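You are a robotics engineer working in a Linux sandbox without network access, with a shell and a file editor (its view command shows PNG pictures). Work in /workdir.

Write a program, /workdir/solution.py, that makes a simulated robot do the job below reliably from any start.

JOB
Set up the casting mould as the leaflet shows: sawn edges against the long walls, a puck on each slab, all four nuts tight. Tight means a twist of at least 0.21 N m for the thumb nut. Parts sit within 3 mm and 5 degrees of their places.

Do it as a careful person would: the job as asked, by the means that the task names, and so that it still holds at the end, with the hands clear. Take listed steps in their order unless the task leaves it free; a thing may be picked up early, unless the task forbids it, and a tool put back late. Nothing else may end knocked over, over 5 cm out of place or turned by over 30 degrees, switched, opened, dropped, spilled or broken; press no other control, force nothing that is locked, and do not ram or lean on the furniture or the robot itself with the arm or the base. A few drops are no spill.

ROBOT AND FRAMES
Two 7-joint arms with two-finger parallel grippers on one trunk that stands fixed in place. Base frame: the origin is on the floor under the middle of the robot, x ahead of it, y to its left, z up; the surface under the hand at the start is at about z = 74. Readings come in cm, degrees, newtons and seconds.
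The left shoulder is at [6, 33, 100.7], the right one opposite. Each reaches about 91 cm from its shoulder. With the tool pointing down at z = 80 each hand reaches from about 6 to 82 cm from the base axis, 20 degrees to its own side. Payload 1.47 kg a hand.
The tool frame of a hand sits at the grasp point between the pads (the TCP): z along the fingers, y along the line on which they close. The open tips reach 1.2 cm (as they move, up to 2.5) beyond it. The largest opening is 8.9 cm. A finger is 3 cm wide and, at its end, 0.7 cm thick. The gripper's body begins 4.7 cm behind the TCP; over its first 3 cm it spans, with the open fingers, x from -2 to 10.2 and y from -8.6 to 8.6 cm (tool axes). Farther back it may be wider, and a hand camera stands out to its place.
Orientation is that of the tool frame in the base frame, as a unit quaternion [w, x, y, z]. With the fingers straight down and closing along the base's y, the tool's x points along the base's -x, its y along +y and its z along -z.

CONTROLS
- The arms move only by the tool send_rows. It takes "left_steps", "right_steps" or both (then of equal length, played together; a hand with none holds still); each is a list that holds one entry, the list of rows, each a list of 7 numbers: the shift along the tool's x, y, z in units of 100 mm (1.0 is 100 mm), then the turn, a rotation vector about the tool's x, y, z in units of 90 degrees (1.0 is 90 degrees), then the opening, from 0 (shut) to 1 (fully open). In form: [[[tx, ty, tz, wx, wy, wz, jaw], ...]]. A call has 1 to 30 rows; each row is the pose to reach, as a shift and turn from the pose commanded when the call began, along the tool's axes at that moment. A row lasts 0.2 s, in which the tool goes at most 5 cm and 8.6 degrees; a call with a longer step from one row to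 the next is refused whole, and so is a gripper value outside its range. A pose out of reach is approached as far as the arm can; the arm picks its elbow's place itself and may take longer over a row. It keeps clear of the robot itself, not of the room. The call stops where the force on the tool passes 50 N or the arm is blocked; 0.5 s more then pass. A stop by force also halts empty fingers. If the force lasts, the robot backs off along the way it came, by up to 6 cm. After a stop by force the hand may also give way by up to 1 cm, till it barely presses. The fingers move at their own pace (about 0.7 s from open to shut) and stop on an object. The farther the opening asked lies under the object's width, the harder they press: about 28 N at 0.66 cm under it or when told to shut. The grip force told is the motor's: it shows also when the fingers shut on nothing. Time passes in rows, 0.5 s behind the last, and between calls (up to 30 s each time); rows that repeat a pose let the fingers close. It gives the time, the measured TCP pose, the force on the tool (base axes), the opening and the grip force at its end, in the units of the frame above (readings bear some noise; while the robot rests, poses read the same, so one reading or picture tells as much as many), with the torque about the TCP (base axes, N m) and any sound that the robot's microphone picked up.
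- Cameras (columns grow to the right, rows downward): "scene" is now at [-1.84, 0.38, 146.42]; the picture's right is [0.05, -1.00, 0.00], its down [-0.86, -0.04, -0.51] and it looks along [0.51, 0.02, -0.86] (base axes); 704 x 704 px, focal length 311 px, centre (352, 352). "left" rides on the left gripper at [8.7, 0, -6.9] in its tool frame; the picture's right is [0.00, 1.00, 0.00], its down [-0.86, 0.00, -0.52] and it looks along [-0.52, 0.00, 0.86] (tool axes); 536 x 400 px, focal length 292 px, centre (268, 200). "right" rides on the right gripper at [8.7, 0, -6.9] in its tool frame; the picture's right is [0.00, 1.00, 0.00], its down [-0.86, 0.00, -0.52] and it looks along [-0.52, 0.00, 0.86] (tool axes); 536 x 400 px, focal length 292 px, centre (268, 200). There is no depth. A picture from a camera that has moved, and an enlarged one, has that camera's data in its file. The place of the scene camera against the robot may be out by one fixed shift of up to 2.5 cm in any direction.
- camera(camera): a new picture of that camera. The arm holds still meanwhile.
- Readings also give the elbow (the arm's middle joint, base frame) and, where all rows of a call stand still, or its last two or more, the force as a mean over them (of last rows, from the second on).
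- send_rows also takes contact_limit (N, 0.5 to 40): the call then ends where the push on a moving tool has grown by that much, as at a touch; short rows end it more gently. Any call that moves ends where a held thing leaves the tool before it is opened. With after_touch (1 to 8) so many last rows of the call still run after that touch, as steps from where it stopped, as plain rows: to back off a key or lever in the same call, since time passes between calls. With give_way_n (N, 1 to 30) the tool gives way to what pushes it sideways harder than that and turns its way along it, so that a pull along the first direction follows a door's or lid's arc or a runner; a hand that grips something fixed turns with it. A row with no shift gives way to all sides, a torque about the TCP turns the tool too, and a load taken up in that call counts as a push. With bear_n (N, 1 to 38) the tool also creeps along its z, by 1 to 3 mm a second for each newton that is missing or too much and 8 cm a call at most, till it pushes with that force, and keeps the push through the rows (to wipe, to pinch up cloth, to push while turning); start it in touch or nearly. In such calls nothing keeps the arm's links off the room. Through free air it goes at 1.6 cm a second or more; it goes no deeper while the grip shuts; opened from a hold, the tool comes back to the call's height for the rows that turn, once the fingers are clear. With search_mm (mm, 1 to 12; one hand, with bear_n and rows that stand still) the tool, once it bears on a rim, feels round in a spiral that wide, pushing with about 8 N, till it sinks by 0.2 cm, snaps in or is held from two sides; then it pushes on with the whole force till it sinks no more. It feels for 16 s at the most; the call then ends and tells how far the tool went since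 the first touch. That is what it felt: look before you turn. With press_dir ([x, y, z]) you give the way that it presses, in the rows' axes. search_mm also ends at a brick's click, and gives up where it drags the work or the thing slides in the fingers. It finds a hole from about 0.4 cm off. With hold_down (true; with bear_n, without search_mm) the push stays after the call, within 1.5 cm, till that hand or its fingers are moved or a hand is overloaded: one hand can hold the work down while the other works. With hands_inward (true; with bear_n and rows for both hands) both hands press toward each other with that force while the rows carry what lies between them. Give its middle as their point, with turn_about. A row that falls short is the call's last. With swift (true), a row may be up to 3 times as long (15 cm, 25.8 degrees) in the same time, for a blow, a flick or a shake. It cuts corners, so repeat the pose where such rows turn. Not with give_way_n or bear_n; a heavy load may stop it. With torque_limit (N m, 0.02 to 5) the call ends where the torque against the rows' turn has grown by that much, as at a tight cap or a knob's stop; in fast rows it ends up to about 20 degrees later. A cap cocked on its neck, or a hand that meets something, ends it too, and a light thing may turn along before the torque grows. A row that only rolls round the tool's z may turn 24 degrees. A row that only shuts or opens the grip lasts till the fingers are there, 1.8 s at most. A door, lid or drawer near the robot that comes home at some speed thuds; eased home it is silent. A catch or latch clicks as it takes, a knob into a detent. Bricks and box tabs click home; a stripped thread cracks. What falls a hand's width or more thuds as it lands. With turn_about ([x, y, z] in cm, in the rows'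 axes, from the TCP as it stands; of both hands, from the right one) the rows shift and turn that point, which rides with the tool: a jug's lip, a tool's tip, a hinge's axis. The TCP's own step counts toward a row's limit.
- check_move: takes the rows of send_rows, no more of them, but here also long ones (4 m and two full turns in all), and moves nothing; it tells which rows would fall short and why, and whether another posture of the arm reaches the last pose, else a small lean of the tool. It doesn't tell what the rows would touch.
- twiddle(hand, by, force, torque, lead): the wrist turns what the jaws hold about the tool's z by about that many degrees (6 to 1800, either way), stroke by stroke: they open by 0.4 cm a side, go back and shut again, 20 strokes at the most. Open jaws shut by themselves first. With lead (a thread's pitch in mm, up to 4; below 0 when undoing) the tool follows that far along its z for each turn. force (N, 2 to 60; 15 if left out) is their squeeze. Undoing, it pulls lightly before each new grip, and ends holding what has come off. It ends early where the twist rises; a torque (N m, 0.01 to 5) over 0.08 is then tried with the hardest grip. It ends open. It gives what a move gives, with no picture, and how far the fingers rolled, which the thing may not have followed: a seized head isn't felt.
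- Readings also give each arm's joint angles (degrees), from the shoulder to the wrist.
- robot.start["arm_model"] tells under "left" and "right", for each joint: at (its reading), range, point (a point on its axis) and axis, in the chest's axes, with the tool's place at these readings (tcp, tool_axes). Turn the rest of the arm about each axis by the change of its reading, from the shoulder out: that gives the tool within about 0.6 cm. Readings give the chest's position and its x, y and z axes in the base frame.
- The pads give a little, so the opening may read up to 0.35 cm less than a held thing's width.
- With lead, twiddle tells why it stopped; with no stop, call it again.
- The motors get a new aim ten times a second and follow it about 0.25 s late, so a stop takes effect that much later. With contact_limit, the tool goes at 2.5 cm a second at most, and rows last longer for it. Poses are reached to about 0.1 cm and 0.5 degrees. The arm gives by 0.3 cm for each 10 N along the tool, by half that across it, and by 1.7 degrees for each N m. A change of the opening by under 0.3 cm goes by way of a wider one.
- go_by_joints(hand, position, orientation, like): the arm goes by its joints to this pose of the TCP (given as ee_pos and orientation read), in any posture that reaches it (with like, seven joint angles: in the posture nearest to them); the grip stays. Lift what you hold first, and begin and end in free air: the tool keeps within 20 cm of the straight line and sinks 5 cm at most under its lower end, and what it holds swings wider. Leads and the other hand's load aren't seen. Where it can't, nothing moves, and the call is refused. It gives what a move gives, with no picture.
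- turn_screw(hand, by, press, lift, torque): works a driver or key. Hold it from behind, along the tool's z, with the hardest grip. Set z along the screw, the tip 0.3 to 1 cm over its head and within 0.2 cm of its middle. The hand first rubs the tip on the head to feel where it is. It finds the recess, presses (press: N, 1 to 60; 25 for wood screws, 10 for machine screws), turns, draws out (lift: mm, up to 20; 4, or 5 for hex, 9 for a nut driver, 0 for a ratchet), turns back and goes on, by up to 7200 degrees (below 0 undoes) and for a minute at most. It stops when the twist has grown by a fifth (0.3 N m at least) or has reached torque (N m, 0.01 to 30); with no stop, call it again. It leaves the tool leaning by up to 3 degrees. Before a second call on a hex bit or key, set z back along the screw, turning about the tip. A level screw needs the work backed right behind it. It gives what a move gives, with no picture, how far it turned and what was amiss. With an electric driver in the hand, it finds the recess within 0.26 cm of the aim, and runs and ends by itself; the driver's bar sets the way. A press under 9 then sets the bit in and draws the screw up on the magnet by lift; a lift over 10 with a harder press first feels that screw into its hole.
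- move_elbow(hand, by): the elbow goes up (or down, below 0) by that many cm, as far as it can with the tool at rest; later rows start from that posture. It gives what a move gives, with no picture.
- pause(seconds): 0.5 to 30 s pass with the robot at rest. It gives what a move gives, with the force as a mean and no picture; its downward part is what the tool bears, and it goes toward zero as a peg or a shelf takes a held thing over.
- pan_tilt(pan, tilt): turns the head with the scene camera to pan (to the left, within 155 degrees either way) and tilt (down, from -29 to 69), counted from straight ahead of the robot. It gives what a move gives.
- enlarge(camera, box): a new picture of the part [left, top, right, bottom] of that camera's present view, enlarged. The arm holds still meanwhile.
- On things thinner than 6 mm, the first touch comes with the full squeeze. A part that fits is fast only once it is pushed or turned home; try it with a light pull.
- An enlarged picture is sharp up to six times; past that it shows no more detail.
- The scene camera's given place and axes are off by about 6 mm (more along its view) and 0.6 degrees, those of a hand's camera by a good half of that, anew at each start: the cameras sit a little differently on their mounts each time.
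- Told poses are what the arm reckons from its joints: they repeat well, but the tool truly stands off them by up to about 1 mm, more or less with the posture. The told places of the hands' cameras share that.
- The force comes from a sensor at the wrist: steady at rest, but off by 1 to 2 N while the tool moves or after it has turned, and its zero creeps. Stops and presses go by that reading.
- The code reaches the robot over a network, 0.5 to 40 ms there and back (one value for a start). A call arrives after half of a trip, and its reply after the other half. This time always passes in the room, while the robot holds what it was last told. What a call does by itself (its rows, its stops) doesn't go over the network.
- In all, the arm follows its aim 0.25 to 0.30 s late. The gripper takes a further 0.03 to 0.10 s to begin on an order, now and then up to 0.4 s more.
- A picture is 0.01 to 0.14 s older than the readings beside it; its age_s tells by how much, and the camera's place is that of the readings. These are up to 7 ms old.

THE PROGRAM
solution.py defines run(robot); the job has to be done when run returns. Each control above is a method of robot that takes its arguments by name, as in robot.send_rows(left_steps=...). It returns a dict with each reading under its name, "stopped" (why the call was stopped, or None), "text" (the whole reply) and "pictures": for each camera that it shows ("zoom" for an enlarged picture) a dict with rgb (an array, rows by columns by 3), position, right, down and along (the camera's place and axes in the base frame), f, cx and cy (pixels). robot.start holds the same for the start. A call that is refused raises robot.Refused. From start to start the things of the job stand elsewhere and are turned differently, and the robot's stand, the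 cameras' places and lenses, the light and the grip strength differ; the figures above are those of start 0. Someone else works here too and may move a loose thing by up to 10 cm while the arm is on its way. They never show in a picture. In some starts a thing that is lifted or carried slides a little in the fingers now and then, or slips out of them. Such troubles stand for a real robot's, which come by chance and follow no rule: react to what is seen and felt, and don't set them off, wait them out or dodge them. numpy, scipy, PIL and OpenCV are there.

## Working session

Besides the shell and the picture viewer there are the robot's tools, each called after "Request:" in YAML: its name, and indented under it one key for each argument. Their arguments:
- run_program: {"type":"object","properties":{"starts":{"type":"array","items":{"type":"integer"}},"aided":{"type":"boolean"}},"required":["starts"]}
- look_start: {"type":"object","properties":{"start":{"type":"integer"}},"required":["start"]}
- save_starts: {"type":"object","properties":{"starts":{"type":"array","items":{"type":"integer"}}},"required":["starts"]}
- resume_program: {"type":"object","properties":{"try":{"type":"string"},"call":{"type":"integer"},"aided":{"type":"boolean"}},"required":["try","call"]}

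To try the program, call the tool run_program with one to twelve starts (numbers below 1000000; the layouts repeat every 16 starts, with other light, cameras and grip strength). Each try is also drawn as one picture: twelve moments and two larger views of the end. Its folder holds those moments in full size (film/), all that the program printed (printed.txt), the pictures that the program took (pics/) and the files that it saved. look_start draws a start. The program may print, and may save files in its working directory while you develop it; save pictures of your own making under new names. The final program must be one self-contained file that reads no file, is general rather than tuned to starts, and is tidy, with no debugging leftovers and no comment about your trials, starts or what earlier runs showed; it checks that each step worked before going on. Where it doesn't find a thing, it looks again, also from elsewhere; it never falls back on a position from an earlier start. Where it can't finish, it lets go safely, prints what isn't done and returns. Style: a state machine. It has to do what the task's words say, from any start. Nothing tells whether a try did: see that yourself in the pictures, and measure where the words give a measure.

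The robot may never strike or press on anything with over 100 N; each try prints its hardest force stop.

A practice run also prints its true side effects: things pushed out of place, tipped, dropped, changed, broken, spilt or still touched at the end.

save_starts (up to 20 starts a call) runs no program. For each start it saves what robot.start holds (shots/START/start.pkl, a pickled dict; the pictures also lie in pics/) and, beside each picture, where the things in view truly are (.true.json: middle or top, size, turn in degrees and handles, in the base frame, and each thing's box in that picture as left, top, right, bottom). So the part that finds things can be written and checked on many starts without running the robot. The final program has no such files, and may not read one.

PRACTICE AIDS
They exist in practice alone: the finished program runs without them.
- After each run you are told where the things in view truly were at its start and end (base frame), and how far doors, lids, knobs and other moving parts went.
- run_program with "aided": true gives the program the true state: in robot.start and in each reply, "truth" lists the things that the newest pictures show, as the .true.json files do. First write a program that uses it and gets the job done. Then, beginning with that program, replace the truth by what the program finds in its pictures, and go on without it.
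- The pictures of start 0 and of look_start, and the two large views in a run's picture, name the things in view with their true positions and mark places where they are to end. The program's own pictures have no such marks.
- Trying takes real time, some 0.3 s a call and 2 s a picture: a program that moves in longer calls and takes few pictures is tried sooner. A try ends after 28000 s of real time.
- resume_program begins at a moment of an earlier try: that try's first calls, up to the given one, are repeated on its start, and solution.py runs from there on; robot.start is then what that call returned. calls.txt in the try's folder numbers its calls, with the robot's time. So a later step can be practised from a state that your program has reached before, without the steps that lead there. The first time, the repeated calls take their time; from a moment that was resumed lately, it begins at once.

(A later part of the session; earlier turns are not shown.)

View /workdir/m.png

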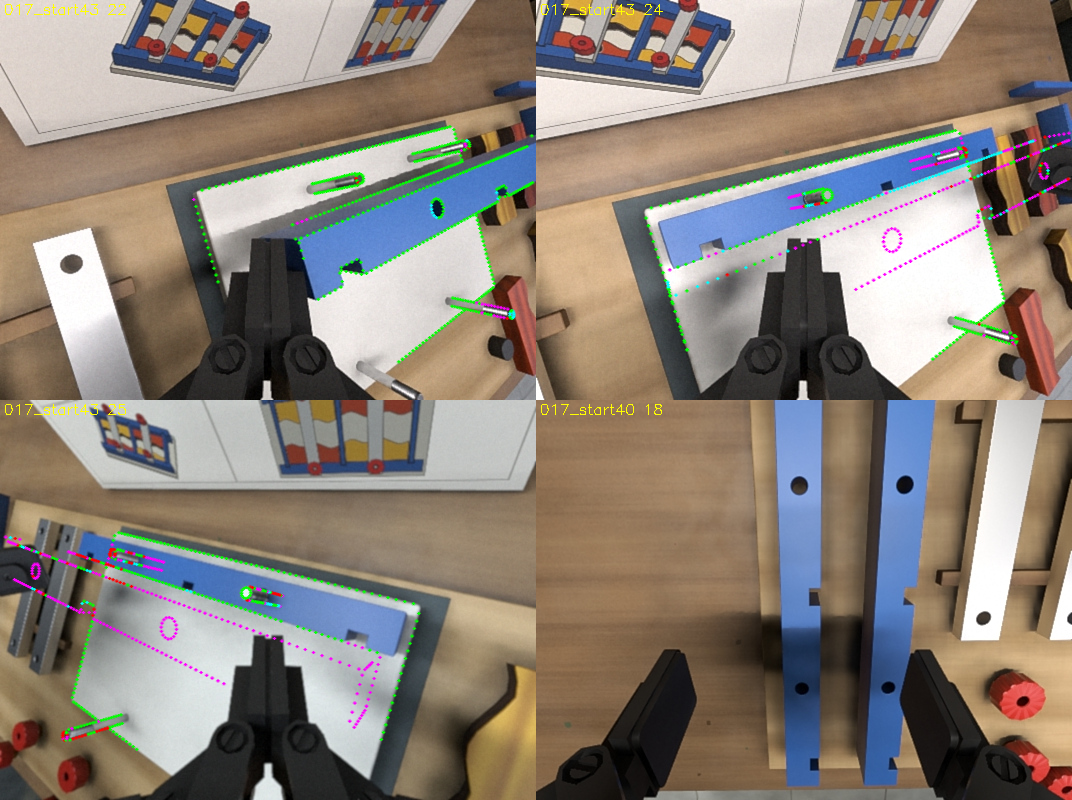

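```bash
cd /workdir && wc -l src/* && cat src/70_hands.py
```

```text
    92 src/10_math.py
   130 src/20_kin.py
   414 src/30_shapes.py
   309 src/40_vision.py
   221 src/45_find.py
   268 src/50_rig.py
   203 src/55_bench.py
   244 src/60_plan.py
   149 src/62_choose.py
   238 src/65_eyes.py
   218 src/70_hands.py
   103 src/75_nuts.py
   216 src/80_job.py
  2805 total

# ---------------------------------------------------------------------------
# Handling
# ---------------------------------------------------------------------------

BOTH_HANDS = dict(hands_inward=True, bear_n=12)
NUDGES = [np.zeros(3)] + [apply(turn(Z, a), radius * X) for radius, angles in
                          ((0.13, (90, 270, 0, 180)), (0.24, range(45, 405, 45))) for a in angles]


class Hands:
    def __init__(self, rig, bench, eyes, planner):
        self.rig, self.bench, self.eyes, self.planner = rig, bench, eyes, planner

    def feel(self, arm, goal, limit=4.0, step=0.3):
        """Goes slowly to the goal, or till the hand touches something. Returns the way that is left."""
        self.rig.play({arm: line(arm.T, goal, step, 3)}, contact_limit=limit)
        return apart(arm.T, goal)[0]

    def stand_off(self, hold, onward):
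        """Brings the open hand to where it can look at the part and then go straight in."""
        arm, rig = hold.arm, self.rig
        if not rig.other(arm).held:
            rig.park(rig.other(arm), self.bench.obstacles())
        arm.jaw = FULL_GAP
        rig.travel(arm, backed(hold.tool, STANDOFF), self.bench.obstacles(), onward)

    def reach_in(self, arm, tool, opening):
        """Goes in from the stand-off. Tells whether the open fingers got round the part."""
        arm.jaw = opening
        self.rig.drive({arm: line(arm.T, backed(tool, 3.5), 0.9)})
        if abs(arm.gap - opening) > 0.3:
            self.rig.set_jaw(arm, opening)
        left = self.feel(arm, tool)
        if left > 0.15:
            self.rig.move(arm, backed(arm.T, 0.2))
        return left < 0.45

    def grasp(self, hold, body):
        """Tells whether the part came squarely between the pads."""
        arm = hold.arm
        seen = hold.part if hold.site.aloft else hold.site.origin
        body.T = body.T @ inv(seen) @ hold.pose
        if not self.reach_in(arm, body.T @ hold.grip, hold.opening):
            return False
        self.rig.set_jaw(arm, 0)
        if not -0.55 < arm.gap - hold.width < 0.4 + apart(seen, hold.part)[1] / 40:
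            return False
        planned = inv(hold.grip)
        arm.held, arm.grip = body, shift((apply(inv(arm.T), body.p) - planned[:3, 3]) * [1, 0, 1]) @ planned
        arm.width = arm.gap
        body.T = arm.T @ arm.grip
        return True

    def check_hold(self, body):
        if any(arm.has_lost_hold() for arm in self.rig.holders(body)):
            raise Trouble(f"the {body.shape.name} slipped out of the fingers")

    def guide(self, body, path, **options):
        """Takes a part through these poses, with one hand or between two."""
        arms = self.rig.holders(body)
        self.rig.play({arm: [T @ inv(body.T) @ arm.T for T in path] for arm in arms},
                      **options, **(BOTH_HANDS if len(arms) == 2 else {}))
        body.T = between(arms[0].T @ arms[0].grip, arms[-1].T @ arms[-1].grip, 0.5)
        self.check_hold(body)

    def bring(self, body, T, onward=anywhere):
        """Carries a part to a pose, over whatever is in the way."""
        arms = self.rig.holders(body)
        if len(arms) == 2:
            high = raised(body.T, max(0, T[2, 3] - body.p[2]))
            self.guide(body, settled(line(body.T, high, 0.8) + line(high, T, 1.0, 2)), contact_limit=15)
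        else:
            self.rig.travel(arms[0], T @ inv(arms[0].grip), self.bench.obstacles(body), onward)
            self.check_hold(body)

    def lift(self, body, height=1.5):
        goal = raised(body.T, height)
        self.guide(body, line(body.T, goal, 0.5), contact_limit=15)
        if goal[2, 3] - body.p[2] > 0.4:
            raise Trouble(f"the {body.shape.name} does not come up")

    def sink(self, body, T, height, limit, step):
        """Lowers a part till it is at a height above the pose T, or touches. Returns its height then."""
        self.guide(body, line(body.T, raised(T, height), step, 1), contact_limit=limit)
        return body.p[2] - T[2, 3]

    def lower(self, body, T):
        """Lowers a part all the way to the pose T, giving way to its guides. Returns the height that is left."""
        arms = self.rig.holders(body)
        unloaded = sum(arm.force for arm in arms)
        for _ in range(5):
            if body.p[2] - T[2, 3] < 0.55 or self.sink(body, T, 0.35, 6, 0.3) < 0.55:
                return self.sink(body, T, -0.3, 3, 0.08)
            T = shift(np.clip((sum(arm.force for arm in arms) - unloaded) / 50, -0.1, 0.1) * [1, 1, 0]) @ T
        return body.p[2] - T[2, 3]

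    def hover(self, body, T):
        """Takes a part from its lookout to a pose just above its place."""
        over = pose(T[:3, :3], np.r_[T[:2, 3], max(T[2, 3], body.p[2])])
        self.guide(body, settled(line(body.T, over, 0.5, 2) + line(over, T, 0.4)), contact_limit=5)

    def feel_in(self, body, T, entry, nudges):
        """Tries spots round the pose T till the part goes in between its guides. Returns that pose, or None."""
        clear = entry + 0.35
        for nudge in nudges:
            aim = shift(nudge) @ T
            self.guide(body, settled([raised(body.T, T[2, 3] + clear - body.p[2]), raised(aim, clear)]))
            height = self.sink(body, aim, entry - 0.75, 2.5, 0.07)
            if height < entry - 0.5:
                return aim
            clear = max(height, entry) + 0.2
        return None

    def look_out(self, body, slot, T, careful):
        """Holds a part where the camera sees both it and its place, and measures them."""
        arms, bench = self.rig.holders(body), self.bench
        aside = unit(((T @ inv(arms[0].grip))[:3, 1] if len(arms) == 1 else X) * [1, 1, 0])
        aside *= np.sign(aside @ (bench.plate.p - T[:3, 3] + arms[0].inward(T[:3, 3])))
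        lookout = shift(aside * (0 if slot.shape in (PUCK, *SLABS) else 2.5)) @ raised(T, slot.entry + HOVER + 0.4)
        load = Hull.joined([arm.load().moved(inv(arm.grip)) for arm in arms])
        while load.moved(lookout).gap(bench.obstacles(body)) < 0.9 and lookout[2, 3] < SWING_LEVEL:
            lookout = raised(lookout, 0.7)
        self.bring(body, lookout, self.planner.can_reach(arms[0], *(U @ inv(arms[0].grip) for U in (lookout, T))))
        self.eyes.line_up(body, T[:3, 3], careful)
        self.check_hold(body)

    def check_room(self, body, T):
        """The hand has to fit into the mould with the part as it now sits in the fingers."""
        arm, *others = self.rig.holders(body)
        if not others and gripper(arm.gap).moved(raised(T, 0.2) @ inv(arm.grip)).gap(self.bench.obstacles(body)) < -0.1:
            raise Trouble(f"the {body.shape.name} has slid too far in the fingers")

    def place(self, body, slot, offset):
        """Lines a held part up with its slot by sight and by touch, and lowers it there."""
        for attempt in range(3):
            self.look_out(body, slot, self.bench.aim_for(slot) @ offset, attempt > 0 or slot.shape is SHORT_WALL)
            T = self.bench.aim_for(slot) @ offset
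            self.check_room(body, T)
            self.hover(body, raised(T, slot.entry + 0.45))
            aim = self.feel_in(body, T, slot.entry, NUDGES[:(1, 5, 13)[attempt]]) if slot.entry else T
            if aim is not None and self.lower(body, aim) < (0.3 if attempt < 2 else slot.entry - 1):
                return
            self.lift(body, max(0.3, T[2, 3] + slot.entry + 0.6 - body.p[2]))
        raise Trouble(f"the {slot.name} does not go in")

    def set_down(self, body, hold):
        self.bring(body, hover_over(hold) @ inv(hold.grip), self.planner.can_put(hold))
        self.eyes.measure_grip([self.rig.snap(hold.arm.camera)], body)
        self.hover(body, raised(hold.pose, min(hold.site.entry, 3)))
        if self.lower(body, hold.pose) > 0.8:
            raise Trouble(f"something is under the {body.shape.name}")

    def release(self, arm, opening=0.0):
        """Lets go, draws back and opens wide."""
        arm.held = None
        self.rig.set_jaw(arm, max(opening, arm.gap + 0.5))
        self.withdraw(arm)

    def withdraw(self, arm):
        path = [backed(arm.T, d) for d in (0.4, 1, 1.8, 2.8, 4, 5.5, 6.6, STANDOFF)]
        if gripper(FULL_GAP).moved(path[-1]).gap(self.bench.obstacles()) < 0.8:
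            path += line(path[-1], raised(path[-1], 3), 1.0)
        self.rig.play({arm: settled(path)})
        self.rig.set_jaw(arm, FULL_GAP)

    def get_clear(self, arm):
        """Frees a hand, wherever it is; what it still holds is first lowered till it rests on something."""
        if arm.held:
            self.feel(arm, raised(arm.T, TABLE_TOP - arm.T[2, 3]), 3)
        if arm.held or gripper(FULL_GAP).moved(arm.T).gap(self.bench.obstacles()) < 2.5:
            self.release(arm, arm.gap + 0.8)
        elif arm.gap < FULL_GAP - 0.5:
            self.rig.set_jaw(arm, FULL_GAP)

    def clasp(self, wall):
        """Takes a long wall that stands on the plate by its ends, between the shut fingers of both hands."""
        rig, frame = self.rig, shift(wall.p) @ turn(Z, (heading(wall.T[:3, 1]) + 90) % 180 - 90)
        holds = self.planner.end_holds()
        for arm, T in holds.items():
            high, far = (frame @ shift(x, arm.side, z) @ T for x, z in ((0, 3.5), (self.bench.plate.p[0] + STUD_X - wall.p[0], 7)))
            rig.set_jaw(arm, 0)
            rig.travel(arm, high, self.bench.obstacles(), self.planner.can_reach(arm, high, far, raised(far, -7)))
        rig.drive({arm: line(arm.T, frame @ shift(0, 0.5 * arm.side, 0) @ T, 0.5) for arm, T in holds.items()}, contact_limit=5)
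        rig.play({arm: [arm.T] * 6 for arm in rig.arms}, **BOTH_HANDS)
        gaps = [apply(inv(frame), arm.T[:3, 3])[1] - T[1, 3] for arm, T in holds.items()]
        if abs(gaps[0] - gaps[1]) > 0.8:
            raise Trouble("the hands don't bear on the long wall's ends")
        wall.T = shift(np.mean(gaps) * frame[:3, 1]) @ wall.T
        for arm in rig.arms:
            arm.take(wall)
            arm.width = 0

    def unclasp(self):
        paths = {}
        for arm in self.rig.arms:
            arm.held, clear = None, shift(1.2 * arm.side * Y) @ arm.T
            paths[arm] = line(arm.T, clear, 0.3) + line(clear, backed(clear, STANDOFF + 2), 1.5)
        self.rig.drive(paths)
        for arm in self.rig.arms:
            self.rig.set_jaw(arm, FULL_GAP)

    def drag(self, body, arm, path):
        """Slides a part under the shut fingers, on a path that leads down, along and up. Tells whether it met something."""
        rig, obstacles = self.rig, self.bench.obstacles()
        way = path[2][:3, 3] - path[1][:3, 3]
        rig.park(rig.other(arm), obstacles)
        rig.set_jaw(arm, 0)
        rig.travel(arm, path[0], obstacles, self.planner.can_reach(arm, *path))
        if self.feel(arm, raised(path[1], 0.5)) < 0.3 and self.feel(arm, raised(path[1], -0.4), 3, 0.1) > 0.1:
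            rig.play({arm: [arm.T] * 2 + settled(line(arm.T, shift(way) @ arm.T, 0.25))},
                     bear_n=4, press_dir=(-arm.T[2, :3]).tolist(), contact_limit=18)
            body.T = shift((arm.T[:3, 3] - path[1][:3, 3]) * [1, 1, 0]) @ body.T
        loaded = arm.force
        rig.move(arm, shift(Z - 0.15 * unit(way)) @ arm.T, 0.3)
        resistance = (arm.force - loaded) @ unit(way)
        self.withdraw(arm)
        return resistance > 3
```

```bash
cd /workdir && cat src/80_job.py src/75_nuts.py
```

```text
# ---------------------------------------------------------------------------
# The job, as a state machine: each state does one step, checks it and returns the next state
# ---------------------------------------------------------------------------

MOST_TROUBLES = 6
MOST_PLANS = 12


class Job:
    def __init__(self, robot):
        self.rig, self.bench = Rig(robot), Bench()
        self.eyes, self.planner = Eyes(self.rig, self.bench), Planner(self.rig, self.bench)
        self.hands = Hands(self.rig, self.bench, self.eyes, self.planner)
        self.wrench = Wrench(self.hands)
        self.slot = self.body = self.plan = self.target = self.stand = None
        self.troubles, self.plans = collections.Counter(), collections.Counter()

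    def run(self):
        state = self.begin
        while state:
            state = self.step(state)

    def step(self, state):
        try:
            return state()
        except Trouble as trouble:
            print(f"Trouble: {trouble}")
            self.troubles[self.slot] += 1
            return self.let_go if state == self.put_back else self.report if state == self.let_go else self.put_back

    def begin(self):
        for arm in self.rig.arms:
            self.rig.park(arm, self.bench.obstacles())
        if self.troubles[self.slot] >= MOST_TROUBLES:
            return self.report
        if not self.bench.plate:
            self.eyes.find_mould()
        return self.survey

    def survey(self):
        self.eyes.survey()
        return self.choose

    def choose(self):
        self.slot = next((slot for slot in self.bench.slots if not slot.done), None)
        self.plans[self.slot] += 1
        if not self.slot:
            return self.review
        if self.plans[self.slot] > MOST_PLANS:
            raise Trouble(f"the {self.slot.name} comes no nearer to its place")
        if self.slot.body:
            return self.tighten if self.slot.shape is NUT else self.push_home
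        self.body, self.plan, self.target = self.planner.plan(self.slot)
        return self.approach if self.plan else self.drag_free

    def drag_free(self):
        arm, path = self.planner.drag_free(self.body)
        self.hands.drag(self.body, arm, path)
        if not self.eyes.inspect(arm, self.body):
            raise Trouble(f"the {self.body.shape.name} was lost from sight")
        return self.choose

    def approach(self):
        carry, body = self.plan[0], self.body
        self.hands.stand_off(carry.pick, self.planner.can_carry(carry))
        before = body.T
        score = self.eyes.confirm(self.rig.snap(carry.arm.camera), body)
        distance, degrees = apart(before, body.T)
        if score > LIKELY and distance < 0.7 and degrees < 8:
            return self.pick
        body.T = before
        return self.seek

    def seek(self):
        if not self.eyes.inspect(self.plan[0].arm, self.body):
            raise Trouble(f"the {self.body.shape.name} is not where it was")
        return self.choose

    def pick(self):
        hold, body = self.plan[0].pick, self.body
        if not (self.hands.grasp(hold, body) and self.eyes.sits_as_planned(hold.arm)):
            self.hands.release(hold.arm, hold.opening)
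            hold.distrust()
            return self.seek
        self.hands.lift(body)
        return self.deliver

    def deliver(self):
        site = self.plan[0].put.site
        if site.origin is None:
            return self.hand_over if site.aloft else self.set_down
        return self.start_nut if self.slot.shape is NUT else self.fit_in

    def hand_over(self):
        give, carry, body = self.plan[0].put, self.plan[1], self.body
        can_put = self.planner.can_put(give)
        self.hands.bring(body, give.pose, lambda joints: can_put(joints) and leaves_room(give.arm, joints, carry.pick))
        self.hands.stand_off(carry.pick, self.planner.can_carry(carry))
        views = [self.rig.snap(arm.camera) for arm in (give.arm, carry.arm)]
        if self.eyes.measure_grip(views, body) < LIKELY:
            raise Trouble(f"the {body.shape.name} is not seen in the hand as it should be")
        seen = Body(body.shape, body.T)
        track(views[1:], [seen], [0.1] * 3 + [0.5] * 3, seen.T, [])
        if not self.hands.grasp(carry.pick, seen):
            raise Trouble(f"the {carry.arm.name} hand did not get the {body.shape.name}")
        carry.arm.held = body
        self.plan.pop(0)
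        self.hands.release(give.arm, give.opening)
        self.rig.park(give.arm, self.bench.obstacles())
        return self.deliver

    def set_down(self):
        put = self.plan[0].put
        self.hands.set_down(self.body, put)
        self.hands.release(put.arm, put.opening)
        self.body.T = self.body.shape.resting(levelled(put.part), Body(self.body.shape, put.part).bottom())
        if self.eyes.confirm(self.rig.snap(put.arm.camera), self.body) < LIKELY:
            return self.seek
        if put.site is self.target and self.body.moved_since(put.part) < 1.5:
            self.rig.park(put.arm, self.bench.obstacles())
            return self.fit_in_with_both_hands
        return self.choose

    def fit_in(self):
        put = self.plan[0].put
        self.hands.place(self.body, self.slot, inv(put.site.origin) @ put.pose)
        self.hands.release(put.arm, put.opening)
        return self.verified([put.arm])

    def fit_in_with_both_hands(self):
        self.hands.clasp(self.body)
        self.stand = self.body.T
        self.hands.place(self.body, self.slot, np.eye(4))
        self.hands.unclasp()
        return self.verified(self.rig.arms)

    def push_home(self):
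        self.body = self.slot.body
        arm, path = self.planner.drag_home(self.slot)
        met_wall = self.hands.drag(self.body, arm, path)
        following = self.verified([arm])
        self.slot.done &= met_wall or self.bench.misplacement(self.slot, self.body)[0][1] < 0.12
        return following

    def verified(self, arms):
        """Looks with these hands whether the part is in its slot."""
        views, slot, body = [self.rig.snap(arm.camera) for arm in arms], self.slot, self.body
        slot.body = None
        self.eyes.follow_mould(views, body.p)
        body.T = levelled(raised(body.T, self.bench.pose_of(slot)[2, 3] - body.p[2]))
        score = self.eyes.confirm(views[0], body)
        if score > LIKELY and self.bench.has_entered(slot, body):
            self.bench.enter(slot, body)
        elif score < LIKELY or slot.shape is not PUCK:
            raise Trouble(f"the {slot.name} is not seen in its place")
        return self.choose

    def start_nut(self):
        put = self.plan[0].put
        self.wrench.start(self.body, self.slot, put)
        self.hands.release(put.arm, put.opening)
        self.bench.enter(self.slot, self.body)
        return self.tighten

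    def tighten(self):
        self.wrench.tighten(self.slot)
        self.slot.done = True
        return self.choose

    def review(self):
        """Looks the finished mould over from all round."""
        for arm in self.rig.arms:
            self.rig.park(arm, self.bench.obstacles())
        zooms, views, _ = self.eyes.tour(())
        if self.eyes.check_mould(zooms[:1] + views):
            self.eyes.survey()
        return self.report if all(slot.done for slot in self.bench.slots) else self.choose

    def put_back(self):
        """After trouble: sets down what is still held."""
        hands, body = self.hands, self.body
        for carry in self.plan or ():
            carry.pick.distrust()
        for arm in self.rig.arms:
            if arm.held:
                self.rig.call("pause", seconds=1)
                arm.held = None if arm.has_lost_hold() else arm.held
        arms = self.rig.holders(body) if body else []
        if len(arms) == 2:
            hands.bring(body, raised(self.stand, STUD_HEIGHT + 1))
            hands.lower(body, self.stand)
        elif arms:
            arm, hold = arms[0], self.plan[0].pick
            hands.get_clear(self.rig.other(arm))
            self.rig.park(self.rig.other(arm), self.bench.obstacles())
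            if hold.site.aloft:
                hold = self.bench.stage_for(body).hold(arm, hold.grip_number) or self.plan[0].put
            hands.lift(body, max(0.5, PLATE_TOP + STUD_HEIGHT + 0.7 - body.bottom()))
            hands.set_down(body, hold)
        return self.let_go

    def let_go(self):
        if all(arm.held for arm in self.rig.arms):
            self.hands.unclasp()
        for arm in self.rig.arms:
            self.hands.get_clear(arm)
        return self.begin if self.troubles[self.slot] <= MOST_TROUBLES else self.report

    def report(self):
        undone = [slot.name for slot in self.bench.slots if not slot.done]
        print("Not done: " + ", ".join(undone) if undone else "The mould is set up and all four nuts are tight.")


def run(robot):
    Job(robot).run()

# ---------------------------------------------------------------------------
# The thumb nuts
# ---------------------------------------------------------------------------

THREAD_PITCH = 0.125
THREAD_START = 0.67
NUT_WIDTH = 3.05
SEATING_TWIST, WANTED_TWIST = 0.17, 0.34


class Wrench:
    def __init__(self, hands):
        self.hands, self.rig, self.bench, self.eyes = hands, hands.rig, hands.bench, hands.eyes

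    def stroke(self, arm, axis, degrees, press=0.0):
        """Turns the gripped nut clockwise till the twist rises. Returns how far it went, and whether that stopped it."""
        start = arm.T
        path = arc(raised(start, -press), axis, -degrees, 8, -THREAD_PITCH * degrees / 360)
        stopped = self.rig.play({arm: path + path[-1:]}, torque_limit=SEATING_TWIST)
        return apart(start, arm.T)[1], bool(stopped)

    def is_caught(self, arm):
        """Whether the thread holds the gripped nut against a light pull."""
        start = arm.T
        caught = self.hands.feel(arm, raised(start, 0.6), 3, 0.06) > 0.2
        if caught:
            self.rig.move(arm, start)
        return caught

    def start(self, nut, slot, hold):
        """Sets a held nut on its stud and turns it till the thread has caught."""
        arm, hands = hold.arm, self.hands
        for attempt in range(3):
            hands.look_out(nut, slot, self.bench.pose_of(slot) @ hold.flip, attempt > 0)
            T = self.bench.pose_of(slot) @ hold.flip
            for nudge in NUDGES[:(1, 5, 13)[attempt]]:
                hands.hover(nut, shift(nudge) @ raised(T, slot.entry + 0.3))
                if hands.sink(nut, shift(nudge) @ T, THREAD_START - 0.3, 3, 0.06) < slot.entry + 0.1:
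                    self.stroke(arm, nut.p, (hold.site.spins - 1) * SPIN_STEP, 0.08)
                    if self.is_caught(arm):
                        return
                hands.lift(nut, max(0.1, T[2, 3] + slot.entry + 0.5 - nut.p[2]))
        raise Trouble(f"the {slot.name} does not catch")

    def locate(self, arm, slot):
        """Measures where the stud is, and how high the nut sits on it."""
        view, nut = self.rig.snap(arm.camera), slot.body
        seen = self.eyes.follow_mould([view], nut.p)
        home = self.bench.pose_of(slot)
        nut.T = raised(home, nut.p[2] - home[2, 3])
        if not seen or track([view], [nut], [0.03, 0.03, 0.3, 0.5, 0.5, 0.01], shift(nut.p), self.bench.scenery()) < 0.45:
            raise Trouble(f"the {slot.name} is not seen on its stud")
        return float(np.clip(nut.p[2] - home[2, 3], 0, slot.entry))

    def twist(self, arm, axis):
        """The torque on the hand about the stud."""
        return arm.torque[2] + np.cross(arm.T[:3, 3] - axis, arm.force)[2] / 100

    def cinch(self, arm, axis, opening):
        """Grips hard and turns in small steps, reading the twist at rest. Tells whether it came up to that wanted."""
        rig = self.rig
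        rig.play({arm: [arm.T] * 3})
        unloaded = self.twist(arm, axis)
        rig.set_jaw(arm, 0)
        turned = twist = 0.0
        while turned < 42 and twist < WANTED_TWIST:
            step = float(np.interp(twist, (0.1, WANTED_TWIST), (3, 1.2)))
            rig.play({arm: settled([turned_about(arm.T, axis, Z, -step)])})
            turned, twist = turned + step, self.twist(arm, axis) - unloaded
        rig.set_jaw(arm, opening)
        return twist >= WANTED_TWIST

    def tighten(self, slot):
        """Runs a started nut down stroke by stroke, and makes it tight."""
        rig, hands = self.rig, self.hands
        hold, degrees, onward = hands.planner.strokes(slot)
        arm = hold.arm
        hands.stand_off(hold, onward)
        height = self.locate(arm, slot)

        def start():
            return raised(self.bench.pose_of(slot), height) @ hold.flip @ hold.grip

        if not hands.reach_in(arm, start(), hold.opening):
            raise Trouble(f"the fingers don't get round the {slot.name}")
        unseen = 0
        for _ in range(round(3600 / degrees) + 4):
            axis = self.bench.pose_of(slot)[:3, 3]
            rig.set_jaw(arm, NUT_WIDTH - 0.28)
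            turned, seated = self.stroke(arm, axis, degrees)
            unseen, height = unseen + turned, max(0, height - THREAD_PITCH * turned / 360)
            rig.set_jaw(arm, hold.opening)
            rig.play({arm: settled(arc(arm.T, axis, turned, 18)[:-1] + [start()])}, swift=True)
            if (seated or (height < 0.02 and unseen > 500)) and self.cinch(arm, axis, hold.opening):
                slot.body.T = self.bench.pose_of(slot)
                hands.release(arm, hold.opening)
                return
            if seated or unseen > 500:
                slot.body.T = raised(self.bench.pose_of(slot), height)
                height, unseen = (height + self.locate(arm, slot)) / 2, 0
                rig.move(arm, start())
        raise Trouble(f"the {slot.name} does not get tight")
```

```bash
cd /workdir && cat src/65_eyes.py
```

```text
# ---------------------------------------------------------------------------
# Looking
# ---------------------------------------------------------------------------

# Each: the spot looked at (from the board's origin, on the left), distance, facing and lean.
PLATE_VIEWS = (((0, 3), 27, -55, 55), ((-3, 0), 26, -10, 42))
KIT_VIEWS = (((-8, 43), 32, -5, 31), ((-6, 30), 28, -50, 42), ((-19, 30), 27, -25, 20), ((-18, 10), 27, -10, 31))
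ZOOM_STRIPS = ((-25, 25), (15, 62), (-58, -15))


class Eyes:
    def __init__(self, rig, bench):
        self.rig, self.bench = rig, bench
        self.calibrated, self.surveys = False, 0

    def look_at(self, arm, target, distance, facing, lean):
        """A picture of the target from as near this side and slant as the arm comes with ease, or None."""
        obstacles, other, poses, costs = self.bench.obstacles(), self.rig.other(arm), [], []
        for swerve, dip in itertools.product(range(-70, 71, 10), range(-30, 31, 5)):
            T = tool_pose((0, 0, 0), facing + swerve, lean + dip)
            poses.append(shift(target - apply(T @ HAND_CAMERA, distance * Z)) @ T)
            costs.append(abs(swerve) / 30 + abs(dip) / 10)
        other_hand = Hull.joined([gripper(FULL_GAP).moved(T) for T in (other.T, backed(other.T, STANDOFF), raised(other.T, -6))])
        in_the_way, other_links = Hull.joined([obstacles, other_hand]), other.kinematics.balls(other.joints)
        free = (poses[k] for (k,) in ranked(arm.kinematics.strain(poses) + costs)
                if arm.load().moved(poses[k]).gap(in_the_way, 4) > 3.5
                and gap_between_balls(arm.kinematics.balls(arm.kinematics.joints(poses[k])), other_links) > 6)
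        for T in itertools.islice(free, 3):
            if self.rig.posture_for(arm, T, obstacles) is not None:
                self.rig.travel(arm, T, obstacles)
                return self.rig.snap(arm.camera)
        return None

    def zoom_on(self, body, *ranges):
        return self.rig.zoom(apply(body.T, list(itertools.product(*ranges))))

    def find_mould(self):
        """Finds plate, board and leaflet roughly, with the head's camera."""
        rig, bench = self.rig, self.bench
        for pan, tilt in ((0, 50), (0, 40), (15, 55), (-15, 55)):
            rig.call("pan_tilt", pan=pan, tilt=tilt)
            score, T = spot_plate([rig.snap(rig.head)])
            if score > 0.15:
                plate, board = Body(BASE_PLATE, T), Body(KIT_BOARD, raised(T, BOARD_TOP - PLATE_TOP))
                balance_colours([rig.overview], plate)
                leaflet = find_leaflet(self.zoom_on(board, (10, 32), (-28, 28), (-2, 26)), plate, board)
                if leaflet:
                    bench.plate, bench.board, bench.leaflet = plate, board, leaflet
                    return
        raise Trouble("the base plate and the leaflet were not found")

    def tour(self, kit_views=KIT_VIEWS):
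        """Pictures of the whole kit: from the head, and from the hands over the plate and over the parts."""
        rig, board = self.rig, self.bench.board
        swerve = (0, 20, -20)[self.surveys % 3]
        self.surveys += 1
        zooms = [self.zoom_on(board, (-27, 14), strip, (-1, 4)) for strip in ZOOM_STRIPS]
        of_plate, of_kit = [], []
        for arm in rig.arms:
            for views, wanted in ((of_kit, kit_views), (of_plate, PLATE_VIEWS)):
                for (x, y), distance, facing, lean in wanted:
                    target = apply(board.T, (x, y * arm.side, 1.7))
                    views += filter(None, [self.look_at(arm, target, distance, (facing + swerve) * arm.side, lean)])
            rig.park(arm, self.bench.obstacles())
        return zooms, of_plate, of_kit

    def first_calibration(self, zooms, of_plate, of_kit):
        """Learns how the cameras sit: those of the hands by the plate, then all by the large parts."""
        bench, close_ups = self.bench, of_plate + of_kit
        plate, seen_at = bench.plate, bench.plate.p
        plate.T = spot_plate(of_plate)[1]
        for stages in (ROUGH + FINE[:1], FINE):
            calibrate(of_plate, plate, stages=stages)
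        bench.board.T = raised(plate.T, BOARD_TOP - plate.p[2])
        balance_colours(close_ups, plate)
        marks = []
        for shape in (LONG_WALL, *SLABS, BAR):
            marks += find(close_ups, shape, bench.scenery() + marks, self.kit_area(), KIT[shape])
        calibrate(close_ups, plate, marks, ((0.5, False), (0.3, False), (0.15, False)))
        align_head(zooms, plate.p - seen_at, [plate, *marks])
        calibrate(zooms + close_ups, plate, marks, FINE)
        bench.board.T = raised(plate.T, BOARD_TOP - plate.p[2])
        bench.leaflet = find_leaflet(self.zoom_on(bench.board, (10, 32), (-28, 28), (-2, 26)), plate, bench.board) or bench.leaflet
        self.calibrated = True

    def kit_area(self):
        middle = self.bench.board.p[:2]
        return middle + [-28, -56], middle + [18, 66], PLATE_TOP + (2.5 if self.surveys < 2 else 8)

    def survey(self):
        """Finds all parts anew."""
        bench = self.bench
        zooms, of_plate, of_kit = self.tour()
        views = zooms + of_plate + of_kit
        if not self.calibrated:
            self.first_calibration(zooms, of_plate, of_kit)
        doubted = [(slot, slot.body, slot.done) for slot in self.check_mould(zooms[:1] + of_plate)]
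        for slot, _, _ in doubted:
            slot.body, slot.done = None, False
        bench.parts = bench.assembly()[1:]
        for shape in filter(bench.missing, KIT):
            bench.parts += find(views, shape, bench.scenery(), self.kit_area(), bench.missing(shape))
        bench.adopt()
        for slot, body, done in doubted:
            if not slot.body and bench.missing(slot.shape):
                slot.body, slot.done = body, done
                bench.parts.append(body)
        for body in bench.loose_parts():
            bench.settle(body)
        self.clear_up_doubts(views)

    def clear_up_doubts(self, views):
        """Looks closely at parts that fitted poorly, and at the likeliest places of those that are missing."""
        rig, bench = self.rig, self.bench
        guesses = (Body(shape, place) for shape in filter(bench.missing, KIT)
                   for place in likely_places(views, shape, bench.scenery(), self.kit_area(), bench.missing(shape) + 1)
                   if bench.missing(shape))
        for body in itertools.chain([b for b in bench.loose_parts() if b.score < 0.68], guesses):
            arm = rig.left if body.p[1] > 0 else rig.right
            bench.parts = [b for b in bench.parts if b is not body] + [body]
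            rig.park(rig.other(arm), bench.obstacles())
            if not self.inspect(arm, body):
                bench.parts.remove(body)

    def register(self, views):
        """Corrects the poses of views so that they agree on where the mould is."""
        for view in views:
            view.jitter = 3 * view.camera.jitter
        if views:
            fit(views, [], self.bench.scenery(), ((0.35, False),) + FINE, self.bench.assembly())

    def follow_mould(self, views, point=None):
        """Measures again where the plate stands with all that is on it. Tells whether the views showed it."""
        bench, bodies = self.bench, self.bench.assembly()
        spread = [0.5, 0.5, 0.001, 0.001, 0.001, 2] if point is None else [0.3, 0.3, 0.001, 0.001, 0.001, 1]
        frame, before = shift(bench.plate.p if point is None else point), [body.T for body in bodies]
        if track(views, bodies, spread, frame, bench.scenery(), 0.65) < LIKELY:
            for body, T in zip(bodies, before):
                body.T = T
            return False
        for slot in bench.slots:
            if slot.body and slot.shape in (LONG_WALL, BAR):
                slot.body.T = between(slot.body.T, bench.pose_of(slot), 0.3)
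        play = [Freedom(body, [0.05, 0.05, 0.001, 0.001, 0.001, 0.3]) for body in bodies[1:]]
        fit(views, [Freedom(bodies, spread, frame)] + play, bench.scenery(), FINE, jitter=False)
        return True

    def check_mould(self, views):
        """Measures the mould from all round. Returns the slots whose parts aren't seen in them."""
        bench, doubted = self.bench, []
        if not self.follow_mould(views):
            change = spot_plate(views)[1] @ inv(bench.plate.T)
            for motion in (change, inv(change)):
                for body in bench.assembly():
                    body.T = motion @ body.T
                if self.follow_mould(views):
                    break
            else:
                raise Trouble("the mould was not found")
        self.register(views)
        for slot in bench.slots:
            if slot.body and agreement(views, [slot.body], bench.scenery())[1] > 1:
                seen = Body(slot.shape, slot.body.T)
                spread = [0.4, 0.4, 0.2, 2, 2, 0.01 if slot.shape.round else 2]
                score = track(views, [seen], spread, shift(seen.p), bench.scenery(slot.body), 0.65)
                if score < 0.5 or not bench.has_entered(slot, seen):
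                    doubted.append(slot)
                elif not bench.is_home(slot, seen) or not slot.done:
                    bench.enter(slot, seen)
        return doubted

    def confirm(self, view, body):
        """Measures a part that should lie about where it is known to. Returns the agreement."""
        flat = apart(levelled(body.T), body.T)[1] < 0.5
        upright = flat and abs(body.T[2, 2]) > 0.5
        spread = [0.6, 0.6, 0.02, 0.1, 0.1, 0.01 if body.shape.round and upright else 5] if flat else [0.4, 0.4, 0.1, 3, 3, 5]
        return track([view], [body], spread, shift(body.p), self.bench.scenery(), leaps=body.lengthwise())

    def inspect(self, arm, body):
        """Looks closely, from three sides, for a part near where it was. Tells whether it was found."""
        bench, towards = self.bench, heading(-arm.inward(body.p))
        distance = 19 + body.shape.half[0] / 2
        views = [self.look_at(arm, body.p, distance, towards + swerve, lean) for swerve, lean in ((-50, 55), (0, 15), (50, 55))]
        reach = body.shape.half[0] + 12
        found = find(list(filter(None, views)), body.shape, bench.scenery(body),
                     (body.p[:2] - reach, body.p[:2] + reach, max(body.p[2], PLATE_TOP) + 4), 1)
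        if found:
            body.T, body.score = found[0].T, found[0].score
            bench.settle(body)
        return bool(found)

    def measure_grip(self, views, body):
        """Measures how a part sits in the hands that hold it. Returns the agreement."""
        arms = self.rig.holders(body)
        if len(arms) == 2:
            spread, frame = [0.4, 0.2, 0.3, 1, 5, 2], shift(body.p)
        else:
            askew = 3 if body.shape in SLABS else 0.01 if body.shape.round else 0.5
            spread = [0.5, 0.05, 0.5, 0.7, 8, askew] if len(views) > 1 else [0.3, 0.05, 0.1, 0.5, 1.5, askew]
            frame = arms[0].T @ shift(0, 0, 1.5)
        score = track(views, [body], spread, frame, self.bench.scenery(), leaps=body.lengthwise())
        for arm in arms:
            arm.take(body)
        return score

    def sits_as_planned(self, arm):
        """Whether a part that has just been gripped was still where it had been seen."""
        body, planned = arm.held, arm.held.T
        if body.shape.round:
            return True
        fits = self.measure_grip([self.rig.snap(arm.camera)], body) > LIKELY and apart(body.T, planned)[0] < 0.9
        body.T = planned
        arm.take(body)
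        return fits

    def line_up(self, body, point, careful):
        """Measures a held part against the mould near a point.

        In doubt the free hand looks on from the side, except at a puck, which is as dark as the pads.
        """
        rig, before = self.rig, body.T
        arms = rig.holders(body)
        views = [rig.snap(arm.camera) for arm in arms]
        if not self.follow_mould(views, point):
            raise Trouble("the mould is not where it was")
        if len(arms) == 1:
            if not careful and self.measure_grip(views, body) > 0.75 and body.moved_since(before) < 0.25:
                return
            body.T, watcher = before, rig.other(arms[0])
            arms[0].take(body)
            if body.shape is PUCK:
                return
            facing = 45 if body.shape is LONG_WALL or body.shape in SLABS else 75
            views += filter(None, [self.look_at(watcher, body.p - Z, 24, -facing * watcher.side, 75)])
        self.register(views[2 - len(arms):])
        if self.measure_grip(views, body) < LIKELY:
            raise Trouble(f"the {body.shape.name} is not seen in the hand as it should be")
```

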